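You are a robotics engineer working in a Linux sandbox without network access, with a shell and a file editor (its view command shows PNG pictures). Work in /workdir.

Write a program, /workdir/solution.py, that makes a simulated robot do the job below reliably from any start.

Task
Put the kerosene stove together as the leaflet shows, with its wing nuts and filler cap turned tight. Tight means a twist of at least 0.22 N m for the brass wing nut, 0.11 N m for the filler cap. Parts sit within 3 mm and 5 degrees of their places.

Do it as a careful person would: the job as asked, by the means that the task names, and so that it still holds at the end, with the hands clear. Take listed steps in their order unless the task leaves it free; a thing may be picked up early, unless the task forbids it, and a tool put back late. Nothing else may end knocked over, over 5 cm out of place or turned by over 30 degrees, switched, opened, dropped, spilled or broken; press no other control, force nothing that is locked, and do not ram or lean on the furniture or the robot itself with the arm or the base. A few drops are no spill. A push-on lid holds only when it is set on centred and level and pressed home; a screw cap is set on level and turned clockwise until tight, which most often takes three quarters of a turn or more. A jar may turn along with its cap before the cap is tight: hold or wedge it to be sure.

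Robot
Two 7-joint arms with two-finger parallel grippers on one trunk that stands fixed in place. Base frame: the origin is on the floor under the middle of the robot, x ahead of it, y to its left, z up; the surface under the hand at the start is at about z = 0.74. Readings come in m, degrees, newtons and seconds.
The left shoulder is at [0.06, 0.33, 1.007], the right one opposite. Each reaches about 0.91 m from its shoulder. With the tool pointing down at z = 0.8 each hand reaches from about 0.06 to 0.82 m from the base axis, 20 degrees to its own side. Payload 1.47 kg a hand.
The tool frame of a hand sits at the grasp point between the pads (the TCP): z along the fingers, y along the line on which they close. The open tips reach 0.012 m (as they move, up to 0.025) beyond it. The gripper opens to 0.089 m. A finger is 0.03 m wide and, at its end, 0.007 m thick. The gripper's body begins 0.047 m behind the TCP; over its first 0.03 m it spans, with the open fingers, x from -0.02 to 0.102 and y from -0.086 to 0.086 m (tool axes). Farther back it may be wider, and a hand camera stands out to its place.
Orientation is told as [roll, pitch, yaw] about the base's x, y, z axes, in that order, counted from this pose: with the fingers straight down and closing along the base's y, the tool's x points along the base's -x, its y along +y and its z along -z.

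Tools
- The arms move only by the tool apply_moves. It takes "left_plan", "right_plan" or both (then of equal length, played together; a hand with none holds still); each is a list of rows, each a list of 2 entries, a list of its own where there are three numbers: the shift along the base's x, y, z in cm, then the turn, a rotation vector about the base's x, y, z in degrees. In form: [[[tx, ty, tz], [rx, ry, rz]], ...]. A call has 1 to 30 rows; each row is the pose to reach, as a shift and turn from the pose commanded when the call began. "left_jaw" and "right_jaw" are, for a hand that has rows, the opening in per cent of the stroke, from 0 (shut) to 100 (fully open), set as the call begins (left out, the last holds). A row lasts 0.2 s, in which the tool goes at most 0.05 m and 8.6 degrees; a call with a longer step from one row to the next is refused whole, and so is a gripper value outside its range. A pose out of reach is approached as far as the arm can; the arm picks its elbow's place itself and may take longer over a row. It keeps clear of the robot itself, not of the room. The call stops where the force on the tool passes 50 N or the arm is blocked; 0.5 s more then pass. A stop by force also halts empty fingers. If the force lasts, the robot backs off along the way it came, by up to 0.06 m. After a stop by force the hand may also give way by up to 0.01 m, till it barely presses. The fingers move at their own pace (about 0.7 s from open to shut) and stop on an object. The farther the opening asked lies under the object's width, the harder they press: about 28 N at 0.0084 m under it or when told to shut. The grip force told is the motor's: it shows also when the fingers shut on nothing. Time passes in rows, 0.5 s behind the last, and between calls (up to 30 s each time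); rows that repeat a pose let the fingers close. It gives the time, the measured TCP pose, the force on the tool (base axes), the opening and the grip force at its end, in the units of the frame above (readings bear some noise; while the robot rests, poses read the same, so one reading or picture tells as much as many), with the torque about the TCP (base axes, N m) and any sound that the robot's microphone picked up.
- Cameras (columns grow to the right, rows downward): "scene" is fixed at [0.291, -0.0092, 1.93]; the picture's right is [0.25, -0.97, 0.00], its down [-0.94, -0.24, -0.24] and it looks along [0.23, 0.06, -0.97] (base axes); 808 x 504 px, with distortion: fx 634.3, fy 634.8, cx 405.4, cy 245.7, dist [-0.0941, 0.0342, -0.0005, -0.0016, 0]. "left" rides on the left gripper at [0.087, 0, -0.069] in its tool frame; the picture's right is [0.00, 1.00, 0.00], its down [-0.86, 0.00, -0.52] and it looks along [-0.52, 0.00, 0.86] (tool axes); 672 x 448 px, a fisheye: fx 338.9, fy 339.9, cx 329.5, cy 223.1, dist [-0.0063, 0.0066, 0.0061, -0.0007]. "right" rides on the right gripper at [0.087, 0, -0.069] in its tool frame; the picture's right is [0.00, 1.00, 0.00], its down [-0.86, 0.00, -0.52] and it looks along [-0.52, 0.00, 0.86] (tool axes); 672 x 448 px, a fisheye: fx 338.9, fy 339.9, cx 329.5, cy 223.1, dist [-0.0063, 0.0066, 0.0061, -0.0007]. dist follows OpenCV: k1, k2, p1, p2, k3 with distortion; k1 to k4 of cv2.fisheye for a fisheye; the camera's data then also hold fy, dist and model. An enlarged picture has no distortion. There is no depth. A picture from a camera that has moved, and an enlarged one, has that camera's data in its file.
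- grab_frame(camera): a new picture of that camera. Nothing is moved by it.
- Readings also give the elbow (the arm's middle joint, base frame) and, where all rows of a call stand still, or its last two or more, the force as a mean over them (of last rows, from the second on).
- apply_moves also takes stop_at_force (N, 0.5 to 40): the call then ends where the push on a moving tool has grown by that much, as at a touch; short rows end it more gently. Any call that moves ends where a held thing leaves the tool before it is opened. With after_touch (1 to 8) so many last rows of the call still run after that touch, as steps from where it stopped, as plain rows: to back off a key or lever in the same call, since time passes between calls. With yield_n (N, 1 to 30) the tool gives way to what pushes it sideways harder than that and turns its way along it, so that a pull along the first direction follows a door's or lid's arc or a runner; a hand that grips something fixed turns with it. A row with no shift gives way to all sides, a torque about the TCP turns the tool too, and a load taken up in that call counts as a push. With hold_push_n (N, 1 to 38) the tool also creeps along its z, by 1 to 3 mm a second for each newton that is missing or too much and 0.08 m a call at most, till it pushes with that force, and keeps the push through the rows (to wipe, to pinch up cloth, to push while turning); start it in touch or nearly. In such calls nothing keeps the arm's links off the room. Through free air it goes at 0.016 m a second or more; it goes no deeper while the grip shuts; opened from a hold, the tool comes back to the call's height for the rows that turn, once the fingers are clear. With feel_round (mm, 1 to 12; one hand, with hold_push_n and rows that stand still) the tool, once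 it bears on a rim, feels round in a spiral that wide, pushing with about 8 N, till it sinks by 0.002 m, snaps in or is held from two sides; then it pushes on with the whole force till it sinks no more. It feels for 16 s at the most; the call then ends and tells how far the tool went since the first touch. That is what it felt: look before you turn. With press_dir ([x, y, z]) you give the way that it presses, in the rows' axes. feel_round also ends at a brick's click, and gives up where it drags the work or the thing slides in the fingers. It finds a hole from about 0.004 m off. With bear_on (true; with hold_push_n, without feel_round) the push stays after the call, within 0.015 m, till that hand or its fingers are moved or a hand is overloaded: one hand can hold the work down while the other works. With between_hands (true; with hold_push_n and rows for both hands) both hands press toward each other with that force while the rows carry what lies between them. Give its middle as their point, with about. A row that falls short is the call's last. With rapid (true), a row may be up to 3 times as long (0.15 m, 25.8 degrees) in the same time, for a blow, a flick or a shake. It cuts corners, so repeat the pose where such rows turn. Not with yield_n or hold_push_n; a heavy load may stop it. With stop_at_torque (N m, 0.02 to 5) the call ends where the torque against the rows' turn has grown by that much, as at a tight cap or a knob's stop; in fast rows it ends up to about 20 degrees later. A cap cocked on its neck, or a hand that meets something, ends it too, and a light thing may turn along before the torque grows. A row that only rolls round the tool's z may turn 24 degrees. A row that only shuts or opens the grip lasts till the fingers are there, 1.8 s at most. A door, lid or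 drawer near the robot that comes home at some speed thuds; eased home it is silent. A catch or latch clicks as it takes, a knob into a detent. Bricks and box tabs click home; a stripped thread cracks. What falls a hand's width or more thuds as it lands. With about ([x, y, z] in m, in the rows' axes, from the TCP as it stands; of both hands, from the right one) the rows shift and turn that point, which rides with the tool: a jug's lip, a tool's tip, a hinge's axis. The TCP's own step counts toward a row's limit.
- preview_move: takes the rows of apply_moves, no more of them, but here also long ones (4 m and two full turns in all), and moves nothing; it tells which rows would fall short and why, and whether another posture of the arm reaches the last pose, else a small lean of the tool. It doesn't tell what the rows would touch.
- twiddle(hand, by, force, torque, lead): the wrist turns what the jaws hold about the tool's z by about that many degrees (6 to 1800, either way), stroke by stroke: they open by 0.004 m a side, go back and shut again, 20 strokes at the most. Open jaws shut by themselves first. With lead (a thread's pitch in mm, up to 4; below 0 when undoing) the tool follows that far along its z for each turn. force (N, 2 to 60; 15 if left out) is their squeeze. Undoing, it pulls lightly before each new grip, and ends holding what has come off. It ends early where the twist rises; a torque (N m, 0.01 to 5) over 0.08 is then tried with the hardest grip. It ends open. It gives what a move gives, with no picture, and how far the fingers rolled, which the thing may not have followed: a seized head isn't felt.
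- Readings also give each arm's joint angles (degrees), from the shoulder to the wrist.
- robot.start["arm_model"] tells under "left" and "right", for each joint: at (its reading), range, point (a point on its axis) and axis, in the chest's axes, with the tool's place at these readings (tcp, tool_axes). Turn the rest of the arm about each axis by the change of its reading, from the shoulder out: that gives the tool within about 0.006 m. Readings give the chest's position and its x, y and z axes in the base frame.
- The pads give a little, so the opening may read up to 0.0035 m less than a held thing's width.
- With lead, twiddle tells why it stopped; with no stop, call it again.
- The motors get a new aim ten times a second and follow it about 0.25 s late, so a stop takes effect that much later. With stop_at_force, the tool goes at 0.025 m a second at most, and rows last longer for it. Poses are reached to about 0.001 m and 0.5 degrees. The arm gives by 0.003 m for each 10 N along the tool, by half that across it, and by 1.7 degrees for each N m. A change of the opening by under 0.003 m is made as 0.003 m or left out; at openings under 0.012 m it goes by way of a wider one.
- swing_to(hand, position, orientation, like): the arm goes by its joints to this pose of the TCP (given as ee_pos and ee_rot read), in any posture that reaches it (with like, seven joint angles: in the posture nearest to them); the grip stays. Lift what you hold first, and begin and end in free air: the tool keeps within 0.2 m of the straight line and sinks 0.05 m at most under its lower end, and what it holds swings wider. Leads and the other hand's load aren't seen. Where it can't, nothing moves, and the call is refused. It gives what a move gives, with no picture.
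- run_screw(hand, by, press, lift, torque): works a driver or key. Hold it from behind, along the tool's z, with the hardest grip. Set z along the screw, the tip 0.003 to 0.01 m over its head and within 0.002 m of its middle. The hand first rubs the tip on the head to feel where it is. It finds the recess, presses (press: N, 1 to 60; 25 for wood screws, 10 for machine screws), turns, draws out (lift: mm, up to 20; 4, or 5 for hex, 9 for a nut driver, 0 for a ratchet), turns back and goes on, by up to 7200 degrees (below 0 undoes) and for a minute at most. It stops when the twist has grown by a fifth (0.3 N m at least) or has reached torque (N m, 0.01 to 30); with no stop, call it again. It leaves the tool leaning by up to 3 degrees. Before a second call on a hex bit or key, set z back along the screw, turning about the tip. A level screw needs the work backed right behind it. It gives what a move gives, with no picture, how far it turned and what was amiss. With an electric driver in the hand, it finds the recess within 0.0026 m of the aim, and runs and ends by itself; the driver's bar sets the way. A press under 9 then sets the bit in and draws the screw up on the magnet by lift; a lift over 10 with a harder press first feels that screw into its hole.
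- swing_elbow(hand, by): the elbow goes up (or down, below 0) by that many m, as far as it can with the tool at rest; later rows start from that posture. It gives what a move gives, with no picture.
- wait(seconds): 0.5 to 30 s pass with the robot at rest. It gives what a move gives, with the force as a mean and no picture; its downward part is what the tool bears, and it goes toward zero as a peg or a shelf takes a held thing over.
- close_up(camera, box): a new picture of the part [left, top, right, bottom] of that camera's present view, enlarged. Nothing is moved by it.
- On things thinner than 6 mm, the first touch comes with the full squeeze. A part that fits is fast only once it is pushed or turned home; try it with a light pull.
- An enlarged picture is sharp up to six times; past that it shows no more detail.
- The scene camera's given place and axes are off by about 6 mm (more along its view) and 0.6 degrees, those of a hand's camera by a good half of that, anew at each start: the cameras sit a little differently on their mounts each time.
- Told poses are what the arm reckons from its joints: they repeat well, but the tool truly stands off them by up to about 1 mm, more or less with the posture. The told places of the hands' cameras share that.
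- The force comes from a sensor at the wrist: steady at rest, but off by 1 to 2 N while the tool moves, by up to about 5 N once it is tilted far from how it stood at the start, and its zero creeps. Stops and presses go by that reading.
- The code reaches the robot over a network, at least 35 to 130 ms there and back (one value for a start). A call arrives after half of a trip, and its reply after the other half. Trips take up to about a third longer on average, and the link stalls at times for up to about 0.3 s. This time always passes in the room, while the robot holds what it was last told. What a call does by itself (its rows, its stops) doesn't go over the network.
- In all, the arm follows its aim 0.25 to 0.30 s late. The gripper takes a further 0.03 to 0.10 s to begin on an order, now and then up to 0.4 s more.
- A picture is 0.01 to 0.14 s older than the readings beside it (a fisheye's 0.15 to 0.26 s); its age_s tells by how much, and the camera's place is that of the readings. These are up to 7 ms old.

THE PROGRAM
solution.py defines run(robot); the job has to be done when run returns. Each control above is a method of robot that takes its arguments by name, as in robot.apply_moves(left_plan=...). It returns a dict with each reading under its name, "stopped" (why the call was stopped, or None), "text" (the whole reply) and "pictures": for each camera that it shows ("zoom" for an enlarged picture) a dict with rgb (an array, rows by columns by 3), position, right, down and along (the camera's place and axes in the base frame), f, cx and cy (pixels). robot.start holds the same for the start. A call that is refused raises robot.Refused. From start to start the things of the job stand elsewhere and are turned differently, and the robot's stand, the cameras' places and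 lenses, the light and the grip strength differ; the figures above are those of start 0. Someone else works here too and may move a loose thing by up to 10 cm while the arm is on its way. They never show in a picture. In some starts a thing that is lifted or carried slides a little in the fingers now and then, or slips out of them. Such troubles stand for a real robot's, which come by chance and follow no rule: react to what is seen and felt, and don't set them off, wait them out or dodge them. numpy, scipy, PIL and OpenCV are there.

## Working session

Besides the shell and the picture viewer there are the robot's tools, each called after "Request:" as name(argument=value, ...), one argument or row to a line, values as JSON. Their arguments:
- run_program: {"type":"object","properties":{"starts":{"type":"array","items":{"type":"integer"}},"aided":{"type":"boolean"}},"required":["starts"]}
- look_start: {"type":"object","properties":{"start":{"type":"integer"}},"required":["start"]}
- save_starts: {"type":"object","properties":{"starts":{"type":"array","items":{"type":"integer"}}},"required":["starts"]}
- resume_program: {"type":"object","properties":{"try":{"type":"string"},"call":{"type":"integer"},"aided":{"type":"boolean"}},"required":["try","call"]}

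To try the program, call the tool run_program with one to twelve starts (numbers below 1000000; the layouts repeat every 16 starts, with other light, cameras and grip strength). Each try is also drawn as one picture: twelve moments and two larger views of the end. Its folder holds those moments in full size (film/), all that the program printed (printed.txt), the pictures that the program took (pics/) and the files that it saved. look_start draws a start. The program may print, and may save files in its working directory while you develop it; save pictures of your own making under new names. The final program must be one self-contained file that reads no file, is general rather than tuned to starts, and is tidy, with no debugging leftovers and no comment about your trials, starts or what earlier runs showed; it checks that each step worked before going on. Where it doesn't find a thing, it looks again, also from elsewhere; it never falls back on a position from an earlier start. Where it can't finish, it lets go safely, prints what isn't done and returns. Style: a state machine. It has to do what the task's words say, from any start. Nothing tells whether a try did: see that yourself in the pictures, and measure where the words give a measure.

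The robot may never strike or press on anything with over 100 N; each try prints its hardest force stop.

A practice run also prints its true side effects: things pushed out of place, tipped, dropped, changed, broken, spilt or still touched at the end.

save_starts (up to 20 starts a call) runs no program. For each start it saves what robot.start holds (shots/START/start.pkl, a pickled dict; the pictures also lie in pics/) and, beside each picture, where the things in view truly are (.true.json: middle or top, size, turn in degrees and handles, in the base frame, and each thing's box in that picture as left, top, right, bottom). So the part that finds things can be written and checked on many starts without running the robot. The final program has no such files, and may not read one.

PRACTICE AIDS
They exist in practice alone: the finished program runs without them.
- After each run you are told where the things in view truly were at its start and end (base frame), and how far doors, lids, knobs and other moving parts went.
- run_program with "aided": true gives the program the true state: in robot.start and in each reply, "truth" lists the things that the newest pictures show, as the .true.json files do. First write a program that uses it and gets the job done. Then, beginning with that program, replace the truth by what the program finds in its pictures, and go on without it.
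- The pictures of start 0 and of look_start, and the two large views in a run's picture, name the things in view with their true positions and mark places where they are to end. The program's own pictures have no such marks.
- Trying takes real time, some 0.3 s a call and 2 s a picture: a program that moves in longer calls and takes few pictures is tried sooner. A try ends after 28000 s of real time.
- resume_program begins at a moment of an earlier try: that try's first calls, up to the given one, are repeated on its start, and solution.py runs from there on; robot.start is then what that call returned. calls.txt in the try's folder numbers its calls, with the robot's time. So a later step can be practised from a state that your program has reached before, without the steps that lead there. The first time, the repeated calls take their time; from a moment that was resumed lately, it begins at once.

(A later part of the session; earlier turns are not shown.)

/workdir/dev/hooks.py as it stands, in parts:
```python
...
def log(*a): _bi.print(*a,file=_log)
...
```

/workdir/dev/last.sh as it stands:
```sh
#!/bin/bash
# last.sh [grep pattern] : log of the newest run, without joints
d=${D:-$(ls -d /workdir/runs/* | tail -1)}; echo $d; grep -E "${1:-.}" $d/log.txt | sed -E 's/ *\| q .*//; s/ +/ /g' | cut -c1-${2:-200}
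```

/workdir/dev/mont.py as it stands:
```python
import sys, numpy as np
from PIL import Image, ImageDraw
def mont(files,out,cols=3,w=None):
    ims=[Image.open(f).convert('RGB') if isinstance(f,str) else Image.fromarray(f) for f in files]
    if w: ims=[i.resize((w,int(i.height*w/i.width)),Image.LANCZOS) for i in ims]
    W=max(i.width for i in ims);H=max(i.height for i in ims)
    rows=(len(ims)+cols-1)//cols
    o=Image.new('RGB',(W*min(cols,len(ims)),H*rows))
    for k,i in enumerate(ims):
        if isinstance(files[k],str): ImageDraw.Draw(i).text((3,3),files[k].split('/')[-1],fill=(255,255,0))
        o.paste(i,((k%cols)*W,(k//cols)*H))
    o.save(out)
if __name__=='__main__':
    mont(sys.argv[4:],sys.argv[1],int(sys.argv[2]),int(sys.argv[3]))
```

View /workdir/runs/028_start0/film.png

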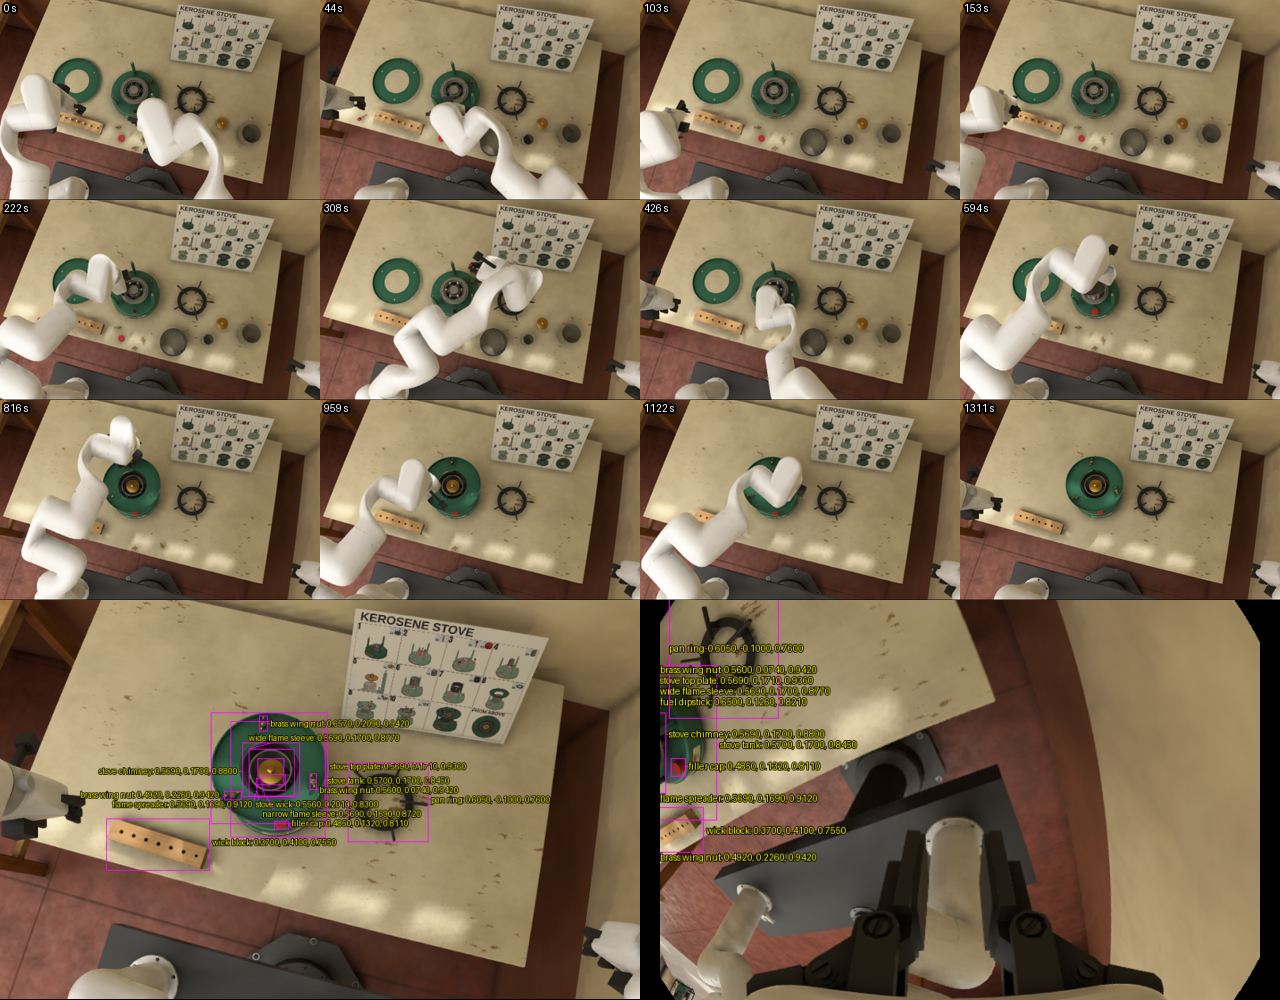

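```bash
cd /workdir; D=runs/028_start0 dev/last.sh . 150 | awk '/^#(2[0-9]|[3-9][0-9]|1[01][0-9]) /{p=1} /^#(12[0-9]) /{p=0} p' | sed -n '1,125p'
```

```text
#20 t32 r12 jaw=100 P621.2,-67.1,1100.1 R0.0,35.0,-155.1 F0.9,-0.2,-0.2 T0.03,0.09,0.03 w89.0/0
#22 t34 r8 jaw=100 P370.4,-18.6,1099.4 R0.2,20.1,-135.0 F0.2,0.1,-0.2 T0.00,0.01,0.00 w89.0/0
#24 t37 r8 jaw=100 P453.8,-260.3,1099.6 R-0.2,15.0,-170.2 F0.3,0.2,-0.2 T-0.03,0.03,-0.01 w89.0/0
 search survey tank [(0.55, '[563.4,180.2,739.9 | 0.0,0.0,-73.8]')]
#26 t44 r27 P441.6,135.7,1022.5 R-0.2,-15.0,20.0 F0.5,0.1,-0.1 T-0.02,0.07,-0.01 w89.0/0
#28 t48 r14 P501.2,115.4,1045.7 R25.1,30.2,-59.9 F0.1,-0.2,0.1 T0.01,0.01,-0.01 w89.0/0
#30 t51 r13 P619.7,108.3,1044.4 R-24.8,14.8,-159.9 F-0.1,-0.1,-0.2 T0.04,-0.02,-0.03 w89.0/0
#32 t55 r14 P483.2,137.4,1045.0 R-25.0,14.9,100.2 F0.8,0.2,-0.3 T-0.05,0.08,-0.04 w89.0/0
 mount [564.1,180.6,739.7 | 0.0,-0.1,-74.0] [-0.7,1.7,-2.0 | -0.1,0.2,0.1] M(0.87,5371)
#34 t60 r21 P347.3,-445.8,1159.8 R0.1,0.0,158.1 F0.2,0.1,-0.2 T0.00,0.02,0.00 w89.0/0
#35 t66 l22 P526.7,289.8,1031.8 R-25.0,45.1,60.2 F0.3,0.3,-0.3 T-0.07,0.03,0.01 w89.0/0
#37 t69 l15 P608.1,72.3,1030.2 R-25.1,-0.2,160.0 F0.0,-0.1,0.0 T0.02,0.02,-0.03 w89.0/0
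#39 t73 l15 P491.8,273.3,1031.1 R24.9,0.0,-100.0 F-0.2,-0.1,-0.2 T0.03,-0.04,0.01 w89.0/0
#41 t76 l11 P559.5,297.8,1030.6 R-24.9,0.0,-40.0 F0.0,0.0,-0.1 T-0.02,0.00,0.04 w89.0/0
 mount [564.4,179.9,739.9 | 0.0,-0.0,-74.2] [0.4,-1.4,-0.9 | -0.1,-0.3,0.1] M(0.77,5557)
 search discover plate [(0.71, '[566.6,491.9,740.0 | -0.0,-0.0,101.6]')]
 search discover pan ring [(0.68, '[605.1,-90.4,740.0 | -0.0,0.0,60.2]')]
 search discover chimney [(0.64, '[385.1,-46.7,740.0 | 0.0,-0.0,-0.0]')]
 search discover wide sleeve [(0.66, '[506.8,-380.3,740.0 | 0.0,-0.0,0.0]')]
 search discover narrow sleeve [(0.69, '[434.4,-196.1,740.0 | 0.0,-0.0,0.0]')]
 search discover spreader [(0.88, '[532.3,-256.3,740.0 | -0.0,0.0,0.0]')]
 search discover rack [(0.7, '[371.4,410.1,740.0 | 0.0,0.0,87.2]')]
 search discover cap [(0.82, '[346.0,191.9,740.0 | 0.0,0.0,0.0]')]
 search discover dipstick [(0.72, '[368.3,580.5,742.7 | 0.2,83.0,141.0]')]
 search discover nut [(0.48, '[319.7,119.3,740.0 | -0.0,0.0,105.4]'), (0.47, '[393.9,220.2,740.0 | 0.0,-0.0,114.7]'), (0.44, '[367.0,89.6,740.0 | -0.0
== seek wick real 164
#43 t94 l26 jaw=100 P482.6,400.3,1031.3 R14.9,24.2,127.4 F0.3,0.2,-0.3 T-0.04,0.03,0.00 w89.0/0
#44 t97 l10 jaw=100 P460.7,419.8,940.5 R25.0,30.1,80.0 F0.1,0.1,-0.2 T-0.03,0.04,0.02 w89.0/0
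#46 t103 l27 jaw=100 P311.2,454.4,1013.2 R6.6,8.2,-89.7 F0.0,0.1,-0.1 T0.00,-0.01,-0.02 w89.0/0
#47 t106 l10 jaw=100 P258.5,451.0,1012.7 R0.0,-0.1,-19.7 F0.0,0.1,-0.4 T-0.01,0.01,-0.01 w89.0/0
#49 t112 l25 jaw=100 P305.0,355.2,1013.0 R0.1,0.1,145.4 F-0.1,0.4,0.1 T-0.04,-0.01,0.01 w89.0/0
#50 t115 l12 jaw=100 P311.3,305.9,1013.4 R-0.1,-0.1,60.0 F-0.2,0.1,0.1 T0.00,-0.02,0.00 w89.0/0
 fit_on_table take_stock rack M(0.49,415) d-2.1,-0.5,-0.1 r0.0,-0.1,0.1 s-1.0
 wicks ['373,500', '372,468', '370,436', '369,404', '367,372', '366,340']
== plan wick real 207
 errand wick left seat 1.0 0,0,-123 -> 0,-0,-74 cpu 0
== fetch wick real 207
#52 t122 l26 jaw=24.7 P373.3,499.4,913.8 R0.2,-0.2,-122.7 F-0.1,0.3,0.2 T-0.04,-0.01,0.00 w22.1/0
 fit review plate M(0.71,231) d-2.0,0.4,-0.0 r-0.0,-0.0,-0.3 s-0.1
 fit review rack M(0.58,143) d1.3,0.7,-0.0 r-0.0,0.0,-0.1 s-0.1
 fit review dipstick M(0.54,37) d1.0,-1.4,-0.0 r-0.0,0.0,-0.1 s-0.2
 fit_on_table fetch wick M(0.81,44) d0.9,-0.1,-0.0 r0.0,0.0,0.0 s-0.8
== pick wick real 217
#55 t124 l1 P374.3,499.4,913.8 R0.2,-0.2,-122.7 F0.0,0.3,-0.2 T-0.03,0.00,0.00 w22.1/0
#56 t128 l19 force=4 P374.6,499.4,818.5 R0.2,-0.2,-122.7 F0.1,0.1,-0.4 T0.00,0.01,0.00 w22.1/0
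#57 t129 l1 jaw=0 P374.5,499.3,818.3 R0.1,-0.2,-122.7 F0.1,0.1,-0.1 T0.00,0.02,0.00 w8.0/28
#58 t131 l7 P374.0,498.8,914.2 R0.2,-0.1,-122.7 F-0.1,0.3,-0.1 T-0.04,-0.01,0.00 w8.0/28
== aim wick real 230
#59 t135 l15 P573.6,147.0,1045.8 R0.0,-0.4,-74.3 F-0.3,0.3,-0.1 T-0.03,-0.05,0.00 w8.0/28
 fit aim tank M(0.71,732) d-0.4,0.7,-0.0 r0.0,0.0,0.1 s-0.2
#61 t137 l4 P572.9,147.6,932.1 R0.1,-0.2,-73.8 F-0.5,0.3,-0.2 T-0.04,-0.07,0.00 w8.0/28
 fit look_at_load wick M(0.80,55) d-1.6,0.1,0.1 r0.6,-1.5,0.0 s-0.6
 fit look_at_tank tank M(0.78,121) d0.3,-0.4,-0.0 r0.0,0.0,-0.1 s-0.0
== insert wick real 241
#63 t138 l1 P572.6,147.7,917.4 R0.7,1.3,-73.8 F-0.1,0.0,-0.1 T0.01,-0.02,0.00 w8.0/28
#64 t138 l1 P572.9,146.3,917.7 R0.7,1.3,-73.8 F0.0,0.1,0.0 T-0.02,0.00,0.01 w8.0/28
#65 t139 l1 P572.9,146.4,917.6 R0.7,1.3,-73.8 F0.1,0.2,-0.1 T-0.02,0.01,0.01 w8.0/28
#66 t140 l1 P572.4,147.6,917.4 R0.7,1.2,-73.8 F-0.2,0.0,-0.2 T0.01,-0.04,0.00 w8.0/28
#67 t142 l8 force=4 P572.7,146.7,878.9 R0.7,1.3,-73.8 F-0.1,0.3,-0.1 T-0.03,-0.02,0.00 w8.0/28
== release wick real 251
#68 t144 l1 jaw=18 P572.6,146.7,878.9 R0.7,1.3,-73.8 F0.0,0.3,-0.1 T-0.03,-0.01,0.00 w16.6/0
#69 t145 l4 P572.7,147.2,932.9 R0.7,1.3,-73.8 F0.0,0.0,-0.1 T0.02,0.00,0.00 w16.6/0
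 fit release wick M(0.83,40) d-0.0,-0.1,-1.1 r0.3,-0.3,0.0 s-0.3
>> Done: wick.
== plan wick real 257
 errand wick left seat 1.3 0,0,-93 -> -0,0,166 cpu 0
== fetch wick real 257
#71 t149 l15 jaw=24.7 P371.2,467.6,913.6 R-0.1,0.0,-92.7 F0.0,0.2,-0.1 T-0.02,-0.01,0.00 w21.8/0
 fit review plate M(0.67,310) d-2.2,0.4,-0.0 r0.0,-0.0,-0.5 s-0.1
 fit review rack M(0.77,141) d0.6,0.7,-0.0 r-0.0,0.0,-0.1 s-0.3
 fit_on_table fetch wick M(0.85,47) d1.0,0.2,-0.0 r-0.0,-0.0,-0.0 s-0.8
== pick wick real 265
#74 t150 l1 P372.4,467.6,913.9 R-0.1,0.1,-92.7 F-0.1,0.3,-0.2 T-0.03,-0.02,0.00 w21.8/0
#75 t151 l1 P373.6,468.1,914.0 R-0.1,0.1,-92.7 F-0.2,0.3,0.1 T-0.03,-0.03,-0.01 w21.8/0
#76 t152 l1 P372.3,467.7,913.8 R-0.1,0.1,-92.7 F0.1,0.0,0.1 T0.00,0.02,-0.01 w21.8/0
#77 t153 l1 P372.4,467.7,913.9 R-0.1,0.1,-92.7 F0.2,-0.1,0.1 T0.02,0.02,0.00 w21.8/0
#78 t157 l19 force=4 P372.5,467.9,818.9 R-0.1,0.1,-92.7 F-0.3,0.2,-0.2 T-0.03,-0.05,-0.01 w21.8/0
#79 t159 l1 jaw=0 P372.4,467.9,818.8 R-0.1,0.1,-92.7 F-0.3,0.1,-0.1 T-0.02,-0.04,0.00 w8.0/28
#80 t161 l7 P372.9,467.6,913.8 R-0.1,0.1,-92.7 F-0.2,0.1,-0.5 T0.01,-0.03,0.00 w8.0/28
== aim wick real 283
#81 t165 l18 P597.5,171.8,1047.0 R0.1,0.2,165.9 F-0.3,0.4,-0.5 T-0.05,-0.04,0.01 w8.0/28
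 fit aim tank M(0.64,664) d1.1,0.0,-0.0 r0.0,-0.0,0.4 s-0.1
#83 t167 l4 P598.3,172.3,932.9 R-0.1,0.2,166.0 F-0.1,0.0,0.1 T0.02,-0.02,0.00 w8.0/28
 fit look_at_load wick M(0.85,70) d-1.4,0.2,0.0 r-0.0,-1.4,0.0 s-0.5
 fit look_at_tank tank M(0.92,376) d-1.1,-0.4,0.0 r-0.0,0.0,-0.2 s0.0
== insert wick real 298
#85 t168 l2 P596.7,172.0,918.4 R-0.3,1.4,166.0 F-0.1,0.1,-0.1 T0.00,-0.02,-0.01 w8.0/28
#86 t169 l1 P596.8,170.8,918.2 R-0.3,1.4,166.0 F0.0,0.1,-0.2 T0.00,0.00,0.00 w8.0/28
#87 t170 l1 P596.8,170.9,918.1 R-0.3,1.4,166.0 F-0.1,0.1,-0.2 T0.00,-0.01,0.00 w8.0/28
#88 t170 l1 P597.8,172.3,918.4 R-0.2,1.4,166.0 F-0.1,0.1,0.0 T-0.01,-0.02,0.00 w8.0/28
#89 t173 l8 force=4 P597.2,172.2,880.0 R-0.2,1.4,166.0 F-0.3,0.0,-0.2 T-0.01,-0.04,0.00 w8.0/28
== release wick real 307
#90 t174 l1 jaw=18 P597.2,172.2,880.2 R-0.3,1.4,166.0 F-0.3,0.0,-0.1 T0.00,-0.04,0.00 w15.7/0
#91 t175 l4 P597.4,172.5,933.0 R-0.2,1.4,166.0 F-0.2,0.2,-0.4 T-0.03,-0.03,0.00 w15.7/0
 fit release wick M(0.84,41) d-0.0,-0.0,-0.6 r-0.1,-0.3,-0.0 s-0.2
>> Done: wick.
== plan wick real 313
 errand wick left seat 1.5 0,-10,-123 -> 0,-10,-179 cpu 0
== fetch wick real 313
#93 t179 l11 jaw=24.7 P372.4,438.3,916.0 R-0.1,-10.1,-122.6 F-0.2,0.1,-0.3 T-0.02,-0.03,0.01 w21.8/0
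 fit review rack M(0.74,191) d0.3,0.3,-0.0 r0.0,0.0,-0.2 s-0.5
 fit_on_table fetch wick M(0.80,43) d0.3,0.2,-0.0 r-0.0,-0.0,-0.0 s-0.7
== pick wick real 320
#96 t180 l1 P372.9,438.7,915.9 R-0.1,-10.1,-122.7 F-0.2,-0.1,-0.3 T0.01,-0.02,0.00 w21.8/0
#97 t181 l1 P372.8,438.6,915.9 R-0.1,-10.1,-122.7 F-0.2,0.0,-0.2 T0.01,-0.02,0.00 w21.8/0
#98 t182 l1 P371.8,438.3,915.9 R-0.1,-10.1,-122.7 F-0.2,-0.2,0.0 T0.04,-0.03,0.01 w21.8/0
#99 t183 l1 P373.0,438.6,915.7 R-0.1,-10.1,-122.7 F-0.4,0.0,0.0 T0.00,-0.06,0.02 w21.8/0
#100 t187 l19 force=4 P372.2,438.4,820.6 R-0.1,-10.1,-122.7 F0.0,0.0,-0.1 T0.00,0.01,0.01 w21.8/0
#101 t188 l1 jaw=0 P372.3,438.4,820.7 R-0.1,-10.1,-122.7 F0.1,0.0,0.2 T0.01,0.01,0.01 w8.0/28
#102 t190 l7 P372.2,438.5,916.2 R0.0,-9.9,-122.7 F-0.2,0.4,-0.4 T-0.05,-0.03,0.02 w8.0/28
== aim wick real 340
#103 t194 l13 P590.5,203.5,1048.3 R-0.2,-10.0,-179.1 F0.0,0.1,-0.7 T-0.02,0.01,0.00 w8.0/28
 fit aim tank M(0.67,711) d0.7,1.0,0.0 r0.0,-0.0,-0.3 s0.1
#105 t195 l4 P591.5,205.5,934.8 R-0.2,-9.9,-179.0 F-0.3,0.2,0.1 T-0.02,-0.04,0.00 w8.0/28
 fit look_at_load wick M(0.75,40) d-0.1,0.9,-0.0 r-0.4,-0.0,0.1 s0.2
 fit look_at_tank tank M(0.88,294) d-0.7,-1.1,-0.0 r-0.0,0.0,0.2 s-0.1
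== insert wick real 354
#107 t196 l2 P591.2,204.7,919.9 R-0.7,-10.1,-178.9 F-0.4,0.0,-0.3 T-0.01,-0.05,0.00 w8.0/27
#108 t199 l8 force=4 P591.3,204.5,881.9 R-0.7,-10.1,-178.9 F0.0,0.3,-0.2 T-0.03,0.00,0.01 w8.0/27
== release wick real 363
#109 t200 l1 jaw=18 P591.3,204.5,881.9 R-0.7,-10.1,-178.9 F0.0,0.1,-0.1 T-0.01,0.01,0.00 w15.7/0
#110 t201 l4 P591.3,204.3,934.6 R-0.7,-10.1,-178.9 F-0.2,0.1,-0.1 T-0.02,-0.03,0.00 w15.7/0
 fit release wick M(0.00,0) d0.0,0.0,0.0 r0.0,0.0,0.0 s0.0
>> DOUBT wick
>> Done: wick.
```

```bash
cd /workdir && ls -la --time-style=full-iso runs/028_start0/{log.txt,film.png,p0051.pkl,printed.txt} runs/028_start5/{log.txt,film.png,p00*.pkl} | awk '{print $7,$9}'; D=runs/028_start0 dev/last.sh '^== plan|errand|^>>' 130 | awk '/== plan/{r=$NF; next} {print r, $0}' | grep -v Done; du -sh runs/028*
```

```text
00:00:00.000000000 runs/028_start0/film.png
07:19:14.544209788 runs/028_start0/log.txt
06:20:38.342162664 runs/028_start0/p0051.pkl
07:19:14.544209788 runs/028_start0/printed.txt
00:00:00.000000000 runs/028_start5/film.png
06:33:55.434794026 runs/028_start5/log.txt
06:21:12.722164307 runs/028_start5/p0073.pkl
06:22:16.720510272 runs/028_start5/p0093.pkl
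 runs/028_start0
207  errand wick left seat 1.0 0,0,-123 -> 0,-0,-74 cpu 0
257  errand wick left seat 1.3 0,0,-93 -> -0,0,166 cpu 0
313  errand wick left seat 1.5 0,-10,-123 -> 0,-10,-179 cpu 0
313 >> DOUBT wick
371  errand wick left seat 1.8 0,-10,-123 -> 0,-10,-59 cpu 0
438  errand wick left seat 1.9 0,0,-123 -> 0,0,166 cpu 0
510  errand wick left seat 1.7 -0,-10,177 -> -0,-10,61 cpu 0
571  errand dipstick left seat 9.9 -0,-30,-39 -> 0,53,-104 cpu 0
675  errand cap right seat 0.0 0,0,0 -> 0,0,-179 cpu 0
1022  errand narrow sleeve left seat 0.3 0,-0,0 -> 0,-0,-74 cpu 0
1141  errand spreader right seat 3.2 0,20,90 -> 0,20,-134 cpu 0
1228  errand wide sleeve right seat 4.7 -0,10,90 -> -0,10,-179 cpu 0
1292  errand chimney left seat 1.5 0,-0,15 -> -0,0,166 cpu 0
1390  errand nut right RELAY [360.0,0.0,740.0 | 0.0,0.0,-120.0] 0.7 0,-0,115 -> 0,-0,-120 cpu 1
1456  errand nut right RELAY [440.0,-40.0,740.0 | 0.0,0.0,0.0] 0.6 0,-0,-142 -> 0,-0,180 cpu 0
1526  errand plate left seat 0.0 -2,-0,102 -> -2,-0,46 cpu 0
1526 >> Setback: the fingers didn't close on the plate.
1573  errand plate left seat 0.0 1,-0,-78 -> 1,-0,106 cpu 0
1589  errand plate left seat 0.0 2,0,-79 -> 1,-0,106 cpu 0
1657  errand nut left seat 0.9 0,-0,180 -> -0,0,-164 cpu 0
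2342  errand nut left seat 1.5 0,-0,-120 -> -0,0,136 cpu 0
2342 >> Setback: the nut isn't where it was.
2379  errand nut left seat 1.5 0,0,50 -> -0,0,136 cpu 0
2951  errand nut left seat 1.6 -0,-10,105 -> -0,-10,76 cpu 0
3019 >> Setback: the hand was stopped while turning back over the nut.
3609 >> Setback: the hand met something on its way down to the nut.
3625 >> Setback: the hand met something on its way down to the nut.
3641 >> Setback: the hand met something on its way down to the nut.
3657 >> Setback: the hand met something on its way down to the nut.
3671 >> Setback: the hand met something on its way down to the nut.
3690 >> Setback: the hand met something on its way down to the nut.
3706 >> Setback: the hand met something on its way down to the nut.
3719 >> Not done: nut, pan ring.
84M	runs/028_start0
59M	runs/028_start5
```

```bash
cd /workdir && cat > dev/seg.sh <<'E'
#!/bin/bash
# seg.sh dir from to [width]: log between call numbers
awk -v a=$2 -v b=$3 '/^#[0-9]+ /{n=substr($1,2)+0} n>=a&&n<=b' /workdir/runs/$1/log.txt | sed -E 's/ *\| q .*//; s/ +/ /g; s/-0\.0+([, ])/0\1/g; s/([ ,RFTdrs])0\.0+([, ])/\10\2/g' | grep -vE "${X:-^$}" | cut -c1-${4:-140}
E
chmod +x dev/seg.sh; dev/seg.sh 028_start0 179 290
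```

```text
#179 t303 l7 P332.7,608.5,865.5 R-0.1,-29.9,-39.6 F0.1,0.6,-0.4 T-0.06,0,-0.02 w14.4/28
== aim dipstick real 610
#180 t308 l21 P626.0,91.6,1023.7 R0,53.1,-104.1 F-0.2,0.3,-0.6 T0.05,-0.02,-0.07 w14.4/28
 fit aim tank M(0.68,666) d-0.6,0.6,0 r0,0.0,0.1 s-0.1
#182 t310 l5 P625.9,93.7,893.0 R-0.2,53.1,-104.1 F-0.3,0.4,-0.4 T0.01,-0.02,-0.09 w14.4/28
 fit look_at_load dipstick M(0.50,17) d0.4,0.2,-0.1 r-0.1,-0.8,-0.1 s0.3
 best_fit look_at_load dipstick M(0.63,29) d-7.6,0.4,-5.3 r-0.2,-13.3,-0.4 s0.1
 fit look_at_tank tank M(0.76,16) d0.7,-1.2,0 r0,0.0,0 s-0.0
== insert dipstick real 631
#184 t312 l2 P626.6,89.1,877.1 R-0.9,66.5,-104.6 F-0.1,0.2,-0.3 T0.03,0,-0.08 w14.4/28
#185 t313 l1 P626.2,89.1,876.6 R-1.1,66.4,-104.8 F-0.2,0,-0.5 T0.07,0,-0.08 w14.4/28
#186 t314 l1 P625.6,89.5,876.4 R-1.2,66.4,-104.9 F-0.3,0.5,-0.3 T0.01,0,-0.10 w14.4/28
#187 t315 l6 force=4 P625.4,89.8,864.9 R-1.1,66.5,-104.8 F-0.2,0.3,0.6 T-0.02,-0.01,-0.09 w14.4/28 the force on the tool chan
#188 t316 l1 P625.2,90.0,875.8 R-1.2,66.4,-104.9 F-0.2,0.4,-0.4 T0.01,-0.01,-0.09 w14.4/27
#189 t317 l1 P625.7,88.0,875.9 R-1.1,66.4,-105.3 F-0.2,0.3,-0.4 T0.02,-0.01,-0.09 w14.4/28
#190 t318 l6 force=4 P625.4,88.1,864.8 R-1.2,66.4,-105.4 F0,0.0,0.4 T0.02,-0.01,-0.06 w14.4/28 the force on the tool chan
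#191 t319 l1 P625.3,88.2,875.2 R-1.3,66.4,-105.5 F-0.4,0.4,-0.6 T0.05,-0.02,-0.12 w14.4/28
#192 t320 l1 P626.8,90.6,875.9 R-1.1,66.4,-104.8 F0,0.4,-0.4 T0.03,0,-0.05 w14.4/28
#193 t321 l1 P626.7,90.6,875.9 R-1.2,66.4,-104.9 F0,0.3,-0.4 T0.03,0,-0.06 w14.4/28
#194 t322 l1 P626.5,91.7,876.0 R-1.1,66.4,-104.8 F-0.5,0.2,-0.2 T0.02,-0.02,-0.11 w14.4/28
#195 t323 l1 P626.4,91.6,875.8 R-1.2,66.4,-104.9 F-0.4,0.3,-0.3 T0.02,-0.02,-0.11 w14.4/28
#196 t325 l6 force=4 P626.2,92.2,853.7 R-1.2,66.5,-104.9 F0,1.4,0.1 T0.10,-0.03,-0.11 w14.4/28 the force on the tool chan
== release dipstick real 669
#197 t326 l1 jaw=25.8 P626.4,91.0,853.8 R-1.2,66.6,-104.9 F-0.2,0.1,-0.3 T0.03,0,-0.08 w23.7/0
#198 t327 l4 P626.0,91.3,896.1 R-1.2,66.5,-104.9 F-0.2,0.1,-0.3 T0.04,-0.01,-0.09 w23.7/0
 fit release dipstick M(0.46,16) d-0.4,0.1,0.3 r-0.1,-0.1,0 s0.0
>> Done: dipstick.
== plan cap real 675
 errand cap right seat 0 0,0,0 -> 0,0,-179 cpu 0
== fetch cap real 676
#200 t332 l20 P346.7,444.7,1159.9 R0.2,0,-158.1 F0.1,0.6,-0.5 T-0.06,0.01,0 w23.7/0
#201 t338 r25 jaw=49.4 P344.0,158.7,1160.3 R0.1,-0.1,-3.1 F0.2,0.2,-0.1 T-0.02,0.02,0.01 w44.5/0
#202 t340 r9 jaw=49.4 P345.5,192.0,863.6 R0.1,0,-0.1 F0.1,0.1,-0.1 T0.01,0.01,0 w44.5/0
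 fit review rack M(0.64,163) d-1.8,-1.7,0 r0,0.0,0 s-0.5
 fit review cap M(0.92,60) d-0.9,-1.0,0 r0,0,0 s0.9
 fit review nut M(0.73,104) d-0.8,-1.1,0 r0,0,-0.4 s0.0
 fit review nut M(0.84,116) d-2.9,1.7,0 r0,0,-7.5 s-0.8
 fit review nut M(0.86,118) d-0.7,-1.0,0 r0,0,0.7 s-0.6
 fit_on_table fetch cap M(0.88,57) d-0.5,-0.8,0 r0,0,0.0 s1.3
== pick cap real 700
#205 t342 r1 P344.8,191.5,863.9 R0.1,0,-0.1 F0.1,0.2,-0.1 T-0.01,0.01,0.01 w44.5/0
#206 t343 r1 P346.2,190.7,863.3 R0.1,0,-0.1 F0.1,0.2,-0.3 T-0.02,0.01,0 w44.5/0
#207 t344 r1 P345.8,191.5,863.5 R0.1,0,-0.1 F0.2,0.1,-0.2 T0.02,0.02,0 w44.5/0
#208 t344 r1 P345.9,191.5,863.5 R0.1,0,-0.1 F0.2,0.1,-0.3 T0,0.03,0.01 w44.5/0
#209 t349 r19 force=4 P345.4,190.7,767.8 R0.1,0,-0.1 F0.3,0.2,-0.1 T-0.02,0.04,0.01 w44.5/0
#210 t350 r1 jaw=0 P345.4,190.7,768.1 R0.1,0,-0.1 F0.2,0,-0.1 T0.01,0.01,0.02 w30.7/28
#211 t352 r7 P345.6,191.2,863.7 R0.1,0,-0.1 F0.1,0.1,-0.2 T0.01,0.01,0.01 w30.7/29
== aim cap real 721
#212 t358 r27 P474.3,153.6,1003.4 R0.3,0.1,-178.9 F-0.1,0.4,-0.3 T-0.05,-0.01,0.01 w30.7/28
 fit aim tank M(0.88,643) d1.5,1.1,0 r0,0,-0.1 s-0.1
#214 t360 r5 P475.5,155.1,869.3 R0.3,0.1,-178.8 F0,0.4,-0.4 T-0.04,0,0.00 w30.4/28
 fit look_at_load cap M(0.98,64) d0.5,0,0 r-0.1,1.4,0 s1.1
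 fit look_at_tank tank M(0.93,43) d-0.6,-0.4,0 r0,0,0 s-0.0
== insert cap real 747
#216 t361 r2 P475.7,154.9,849.7 R0.1,-1.2,-179.1 F0,0.2,-0.1 T-0.02,0,0.00 w30.4/28
#217 t363 r5 force=4 P475.3,154.7,834.4 R0.1,-1.2,-179.0 F-0.2,0.5,0.6 T-0.02,-0.03,0.04 w30.4/28 the force on the tool chan
== release cap real 759
#218 t364 r1 jaw=43.1 P475.2,154.6,834.2 R0.1,-1.2,-179.0 F-0.1,0.2,-0.1 T-0.02,-0.01,0.02 w38.7/0
#219 t365 r3 P476.1,154.6,869.9 R0.1,-1.2,-179.0 F0.1,0.3,-0.2 T-0.03,0.01,0.02 w38.7/0
 fit release cap M(0.81,47) d0.2,-0.3,0.1 r0,-1.8,0 s1.2
== plan cap real 765
== tighten cap real 765
#221 t368 r8 jaw=47.2 P475.7,154.5,855.2 R0.2,-0.1,-125.6 F0.1,0.1,-0.2 T0,0.01,0.01 w41.6/0
 fit look_at_tank tank M(0.83,24) d-0.6,0.3,0 r0,0,0 s-0.0
#223 t369 r1 P474.4,155.1,855.2 R0.2,-0.1,-125.7 F0.1,0.3,-0.1 T-0.03,0.01,0.01 w41.6/0
#224 t370 r1 P474.4,155.0,855.3 R0.2,-0.2,-125.7 F0,0.2,-0.2 T-0.02,0,0.02 w41.6/0
#225 t370 r1 P475.6,154.3,855.0 R0.2,-0.2,-125.7 F0,0.1,-0.3 T0,0.00,0.01 w41.6/0
#226 t371 r1 P475.4,155.5,855.0 R0.2,-0.2,-125.7 F0.2,0.2,-0.3 T-0.02,0.03,0.01 w41.6/0
#227 t373 r5 force=4 P474.5,155.2,834.5 R0.2,-0.2,-125.7 F0.1,0.4,-0.1 T-0.04,0.01,0.02 w41.6/0
#228 t374 r1 jaw=0 P474.8,155.0,834.6 R0.2,-0.2,-125.7 F0.4,0.1,0 T-0.02,0.01,0.01 w30.4/28
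#229 t377 r9 torque=0.1 P475.0,154.3,834.3 R0.1,0,159.4 F-0.1,-0.1,-0.1 T-0.03,0.02,-0.01 w30.4/28
#230 t378 r1 jaw=47.2 P475.0,154.4,834.3 R0.1,0,159.4 F0.1,0.3,0.1 T-0.03,0.03,0.01 w41.6/0
#231 t380 r6 P475.0,154.6,834.6 R0.2,-0.3,-125.8 F0.1,0.3,-0.1 T-0.04,0.01,0.02 w41.6/0
#232 t381 r1 jaw=0 P474.8,154.7,834.5 R0.1,-0.3,-125.9 F-0.4,0.6,-0.1 T-0.01,0.03,0.02 w30.4/28
#233 t383 r9 torque=0.1 P474.8,154.3,834.2 R-0.2,-0.2,159.3 F-0.1,0.4,0.1 T-0.04,0.02,0.03 w30.4/28
#234 t384 r1 jaw=47.2 P474.8,154.3,834.2 R-0.2,-0.2,159.3 F0.1,0.3,-0.1 T-0.04,0.01,0.01 w41.6/0
#235 t386 r6 P475.2,155.2,833.7 R0,-0.3,-125.6 F-0.2,0.2,-0.1 T-0.01,-0.04,0.01 w41.6/0
#236 t387 r1 jaw=0 P475.1,155.3,833.6 R0,-0.3,-125.7 F0,0.3,0.1 T-0.03,0,0.02 w30.7/28
#237 t390 r9 torque=0.1 P475.6,154.5,833.6 R0,-0.1,159.2 F-0.4,-2.1,-0.1 T-0.05,-0.01,0.02 w30.7/28
#238 t391 r1 jaw=47.2 P475.3,155.4,833.4 R0,-0.1,159.2 F0,0.3,-0.1 T-0.03,-0.01,0.01 w41.9/0
#239 t393 r6 P475.0,154.9,833.6 R0.1,-0.3,-125.5 F0,0.4,-0.1 T-0.03,0,0.01 w41.9/0
#240 t394 r1 jaw=0 P475.0,154.9,833.6 R0.1,-0.3,-125.6 F-0.1,0.3,-0.1 T-0.02,-0.02,0.01 w30.7/28
#241 t396 r9 torque=0.1 P474.9,154.7,833.4 R0.1,-0.1,159.3 F-0.1,0.1,-0.2 T-0.02,-0.01,0.02 w30.7/28
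#242 t397 r1 jaw=47.2 P475.0,154.7,833.4 R0,-0.1,159.3 F-0.1,0.2,-0.1 T-0.02,-0.01,0.02 w41.9/0
#243 t399 r6 P474.6,155.2,833.0 R0.2,-0.4,-125.8 F0,0.1,-0.2 T0,-0.01,0.01 w41.9/0
#244 t400 r1 jaw=0 P474.9,155.0,833.2 R0.2,-0.4,-125.8 F-0.1,0.1,-0.1 T-0.01,-0.03,0.03 w30.7/28
#245 t403 r9 torque=0.1 P474.9,154.7,832.8 R0.1,-0.2,159.3 F-0.3,0.1,0 T-0.03,-0.01,0 w30.7/28
#246 t404 r1 jaw=47.2 P474.9,154.7,832.9 R0.1,-0.2,159.3 F0.1,0.2,-0.3 T-0.02,0.03,0.02 w41.9/0
#247 t406 r6 P474.7,155.2,832.7 R0.1,-0.4,-125.6 F0,0.2,-0.3 T-0.01,0.01,0 w41.9/0
#248 t408 r1 jaw=0 P474.9,155.1,832.7 R0.2,-0.4,-125.6 F0.4,0,-0.1 T-0.02,-0.01,0.02 w30.7/28
#249 t410 r9 torque=0.1 P475.0,154.6,832.4 R0,-0.3,159.3 F-0.1,-0.1,-0.1 T-0.01,-0.03,-0.01 w30.7/28
#250 t411 r1 jaw=47.2 P475.0,154.6,832.4 R0,-0.3,159.3 F0,0.2,-0.1 T-0.02,0.01,0.01 w41.9/0
#251 t413 r6 P475.1,155.1,832.7 R0.1,-0.4,-125.8 F0,0.2,-0.1 T-0.01,0.01,0 w41.9/0
#252 t414 r1 jaw=0 P475.2,155.0,832.8 R0.2,-0.4,-125.9 F0.4,0.1,-0.1 T-0.04,-0.01,-0.01 w30.7/28
#253 t416 r9 torque=0.1 P475.2,154.4,832.5 R0,-0.2,159.2 F0.2,0.1,0.2 T-0.02,-0.03,-0.02 w30.7/28
#254 t417 r1 jaw=47.2 P475.2,154.4,832.5 R0,-0.2,159.2 F-0.1,0.2,0.1 T-0.01,-0.02,0 w41.9/0
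#255 t419 r6 P474.9,154.6,832.3 R0,-0.3,-125.8 F-0.2,0.2,-0.4 T-0.01,-0.04,0.01 w41.9/0
#256 t420 r1 jaw=0 P474.8,154.6,832.1 R0,-0.3,-125.8 F-0.2,0.4,-0.2 T-0.01,0.01,0 w30.7/28
#257 t423 r9 torque=0.1 P474.7,154.3,831.8 R-0.1,-0.1,159.2 F-0.1,0.3,-0.1 T-0.04,-0.01,-0.02 w30.7/28
#258 t424 r1 jaw=47.2 P474.7,154.3,831.8 R-0.1,-0.1,159.3 F0,0.2,-0.1 T-0.02,-0.01,0.01 w41.9/0
#259 t426 r6 P474.9,154.8,832.0 R0.1,-0.2,-125.8 F0,0.1,-0.3 T0.01,-0.01,0 w41.9/0
#260 t427 r1 jaw=0 P474.9,154.8,832.0 R0.1,-0.3,-125.8 F-0.3,0.2,-0.1 T-0.01,-0.03,0.01 w30.7/28
#261 t430 r9 torque=0.1 P475.0,154.2,831.7 R0,-0.1,159.2 F0.1,0.2,0.1 T-0.03,-0.01,-0.02 w30.7/28
#262 t431 r1 jaw=47.2 P475.0,154.2,831.6 R0,-0.1,159.2 F0.1,0.2,0 T-0.01,0,0.00 w41.9/0
#263 t433 r6 P474.9,154.5,831.6 R0.1,-0.3,-125.8 F-0.1,0.1,-0.3 T-0.01,-0.01,0 w41.9/0
#264 t434 r1 jaw=0 P474.7,154.5,831.7 R0.1,-0.3,-125.9 F-0.2,0.3,0 T0.01,0.03,0.01 w30.7/28
#265 t436 r9 torque=0.1 P474.8,154.4,831.5 R0.1,-0.2,-157.0 F-0.1,0.7,0.8 T-0.04,-0.03,-0.14 w30.7/28 the torque grew by the amo
#266 t437 r3 P474.8,154.4,831.5 R0.1,-0.2,-159.2 F-0.2,-0.3,2.3 T-0.03,0,0.16 w30.7/28
#267 t439 r3 P474.8,154.4,831.5 R0.1,-0.2,-162.2 F-0.2,-0.1,2.4 T-0.03,0,0.18 w30.7/28
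#268 t440 r3 P474.8,154.4,831.5 R0.1,-0.2,-165.2 F-0.3,-0.1,2.5 T-0.02,-0.01,0.21 w30.7/28
#269 t441 r3 P474.8,154.4,831.5 R0.1,-0.2,-168.2 F-0.2,0,2.2 T0.01,0.02,0.20 w30.7/27
#270 t442 r3 P475.0,154.5,831.4 R0.2,-0.2,-171.1 F-0.2,-1.5,2.6 T-0.04,0,0.35 w30.7/27
#271 t444 r1 jaw=47.2 P474.7,155.5,830.7 R0.2,-0.2,-171.6 F0.2,0.1,-0.1 T-0.01,0.02,0 w41.9/0
#272 t445 r4 P475.0,154.8,870.6 R0.1,0,-171.6 F0.1,0.3,-0.3 T-0.04,0.01,0 w41.9/0
>> Done: cap.
== plan narrow sleeve real 1022
 errand narrow sleeve left seat 0.3 0,-0,0 -> 0,-0,-74 cpu 0
== fetch narrow sleeve real 1022
#273 t451 r24 P346.9,-446.0,1159.6 R-0.1,-0.2,158.5 F0,0.1,-0.2 T0,-0.01,0.01 w41.6/0
#274 t455 rswing_to P347.4,-445.7,1159.7 R0,0.3,158.0 F0.2,0.3,-0.1 T-0.01,0.03,0 w41.9/0
#275 t461 l25 jaw=78.7 P406.1,-114.1,1160.5 R0.3,-0.2,6.9 F0.1,0.8,-0.3 T-0.08,0.01,0 w70.1/0
#276 t463 l9 jaw=78.7 P433.7,-197.8,903.8 R0,0.0,0 F0,0.3,-0.1 T-0.02,0.01,0 w70.1/0
 fit review pan ring M(0.49,116) d-3.6,-2.4,0 r0,0,-0.1 s-0.1
 fit review chimney M(0.79,201) d-1.2,-2.4,0 r0,0,0 s-1.0
 fit review narrow sleeve M(0.68,102) d-1.3,-1.1,0 r0,0.0,0 s-0.9
 fit review spreader M(0.76,65) d-1.2,-1.4,0 r0,0.0,0 s-1.6
 fit_on_table fetch narrow sleeve M(0.77,115) d-0.8,-0.6,0 r0,0.0,0 s-0.4
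== pick narrow sleeve real 1060
#279 t464 l1 P432.9,-198.2,903.5 R0,0.0,0 F0,0.6,0 T-0.07,0,0.00 w70.1/0
#280 t465 l1 P434.0,-197.8,903.5 R0,0.0,0 F0,0.5,-0.2 T-0.05,-0.01,0 w70.1/0
#281 t466 l1 P433.7,-197.1,903.6 R0,0.0,0 F-0.1,0.6,-0.2 T-0.07,-0.01,0 w70.1/0
#282 t467 l1 P433.8,-197.0,903.4 R0,0.0,0 F-0.1,0.6,-0.2 T-0.06,-0.01,0 w70.1/0
#283 t471 l19 force=4 P433.7,-196.9,807.7 R0,0.0,0.1 F-0.1,0.5,0.1 T-0.05,-0.03,0 w70.1/0
#284 t473 l1 jaw=0 P433.3,-197.2,808.7 R0,0.0,0 F-0.1,0.5,-0.2 T-0.09,-0.03,-0.01 w51.8/28
#285 t475 l7 P433.4,-196.5,903.7 R0,0.0,0 F0,0.7,-0.6 T-0.07,-0.01,0 w51.8/28
== aim narrow sleeve real 1085
#286 t482 l30 P550.0,68.0,1079.8 R0.2,-0.1,-161.1 F-0.2,0.5,-0.8 T-0.06,-0.03,0 w51.8/28
#287 t485 l13 P563.7,180.8,1044.6 R0.2,-0.2,-74.5 F0.4,0.6,-0.8 T-0.07,0.04,-0.01 w51.8/28
 fit aim tank M(0.81,662) d0,0.4,0 r0,0.0,-0.1 s-0.3
#289 t487 l4 P564.1,181.5,947.2 R0.2,-0.2,-74.5 F-0.1,0.2,-0.8 T0,-0.02,-0.01 w51.8/28
 fit look_at_load narrow sleeve M(0.87,126) d0.5,0.2,0.3 r0.1,0.1,0 s-0.2
 fit look_at_tank tank M(0.86,254) d0,-0.6,0 r0,0.0,0.1 s-0.1
== insert narrow sleeve real 1119
```

```bash
cd /workdir && dev/seg.sh 028_start0 170 179; ls runs/028_start0/o01[6-9]*; ls runs/028_start0/pics | sed -n '60,75p' | tr '\n' ' '; python dev/mont.py v/a.png 3 420 runs/028_start0/o017*dipstick* runs/028_start0/o018*  runs/028_start0/o0199*
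```

```text
#170 t292 l13 jaw=30.3 P333.1,608.5,865.3 R-0.1,-29.9,-39.1 F-0.1,0.4,-0.3 T-0.05,-0.02,0 w26.9/0
 fit review plate M(0.59,267) d-3.7,0.1,0 r0,0.0,-2.0 s-0.2
 fit review rack M(0.55,159) d-1.7,3.2,0 r0,0.0,-0.2 s-0.3
 fit review dipstick M(0.56,28) d-0.7,-1.2,0 r0,0,-0.2 s-0.3
 fit_on_table fetch dipstick M(0.72,36) d-0.7,-1.0,0 r0,0,-0.3 s-0.3
== pick dipstick real 590
#173 t293 l1 P333.4,608.7,865.7 R-0.1,-29.9,-39.6 F-0.1,0.6,-0.2 T-0.06,-0.02,0 w26.9/0
#174 t294 l1 P333.4,608.6,865.6 R-0.1,-29.9,-39.6 F-0.1,0.6,-0.3 T-0.06,-0.01,-0.01 w26.9/0
#175 t295 l1 P332.2,608.5,865.6 R-0.1,-29.9,-39.6 F-0.1,0.4,-0.3 T-0.04,-0.03,0 w26.9/0
#176 t296 l1 P332.3,608.5,865.6 R-0.1,-29.9,-39.6 F-0.2,0.4,-0.2 T-0.03,-0.03,0.01 w26.9/0
#177 t300 l19 force=4 P333.0,608.3,770.7 R-0.1,-29.9,-39.6 F-0.1,0.4,-0.4 T-0.04,-0.04,0.01 w26.9/0
#178 t301 l1 jaw=0 P332.9,608.2,770.7 R-0.1,-29.9,-39.6 F-0.1,0.5,-0.3 T-0.05,-0.03,0 w14.4/28
#179 t303 l7 P332.7,608.5,865.5 R-0.1,-29.9,-39.6 F0.1,0.6,-0.4 T-0.06,0,-0.02 w14.4/28
== aim dipstick real 610
runs/028_start0/o0161_aim_tank.jpg
runs/028_start0/o0163_look_at_load_wick.jpg
runs/028_start0/o0163_look_at_tank_tank.jpg
runs/028_start0/o0168_release_wick.jpg
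runs/028_start0/o0172_fetch_dipstick.jpg
runs/028_start0/o0181_aim_tank.jpg
runs/028_start0/o0183_look_at_load_dipstick.jpg
runs/028_start0/o0183_look_at_tank_tank.jpg
runs/028_start0/o0199_release_dipstick.jpg
089_left.png 090_zoom.json 090_zoom.png 101_left.json 101_left.png 103_zoom.json 103_zoom.png 112_zoom.json 112_zoom.png 114_left.json 114_left.png 115_zoom.json 115_zoom.png 125_left.json 125_left.png 127_zoom.json 
```

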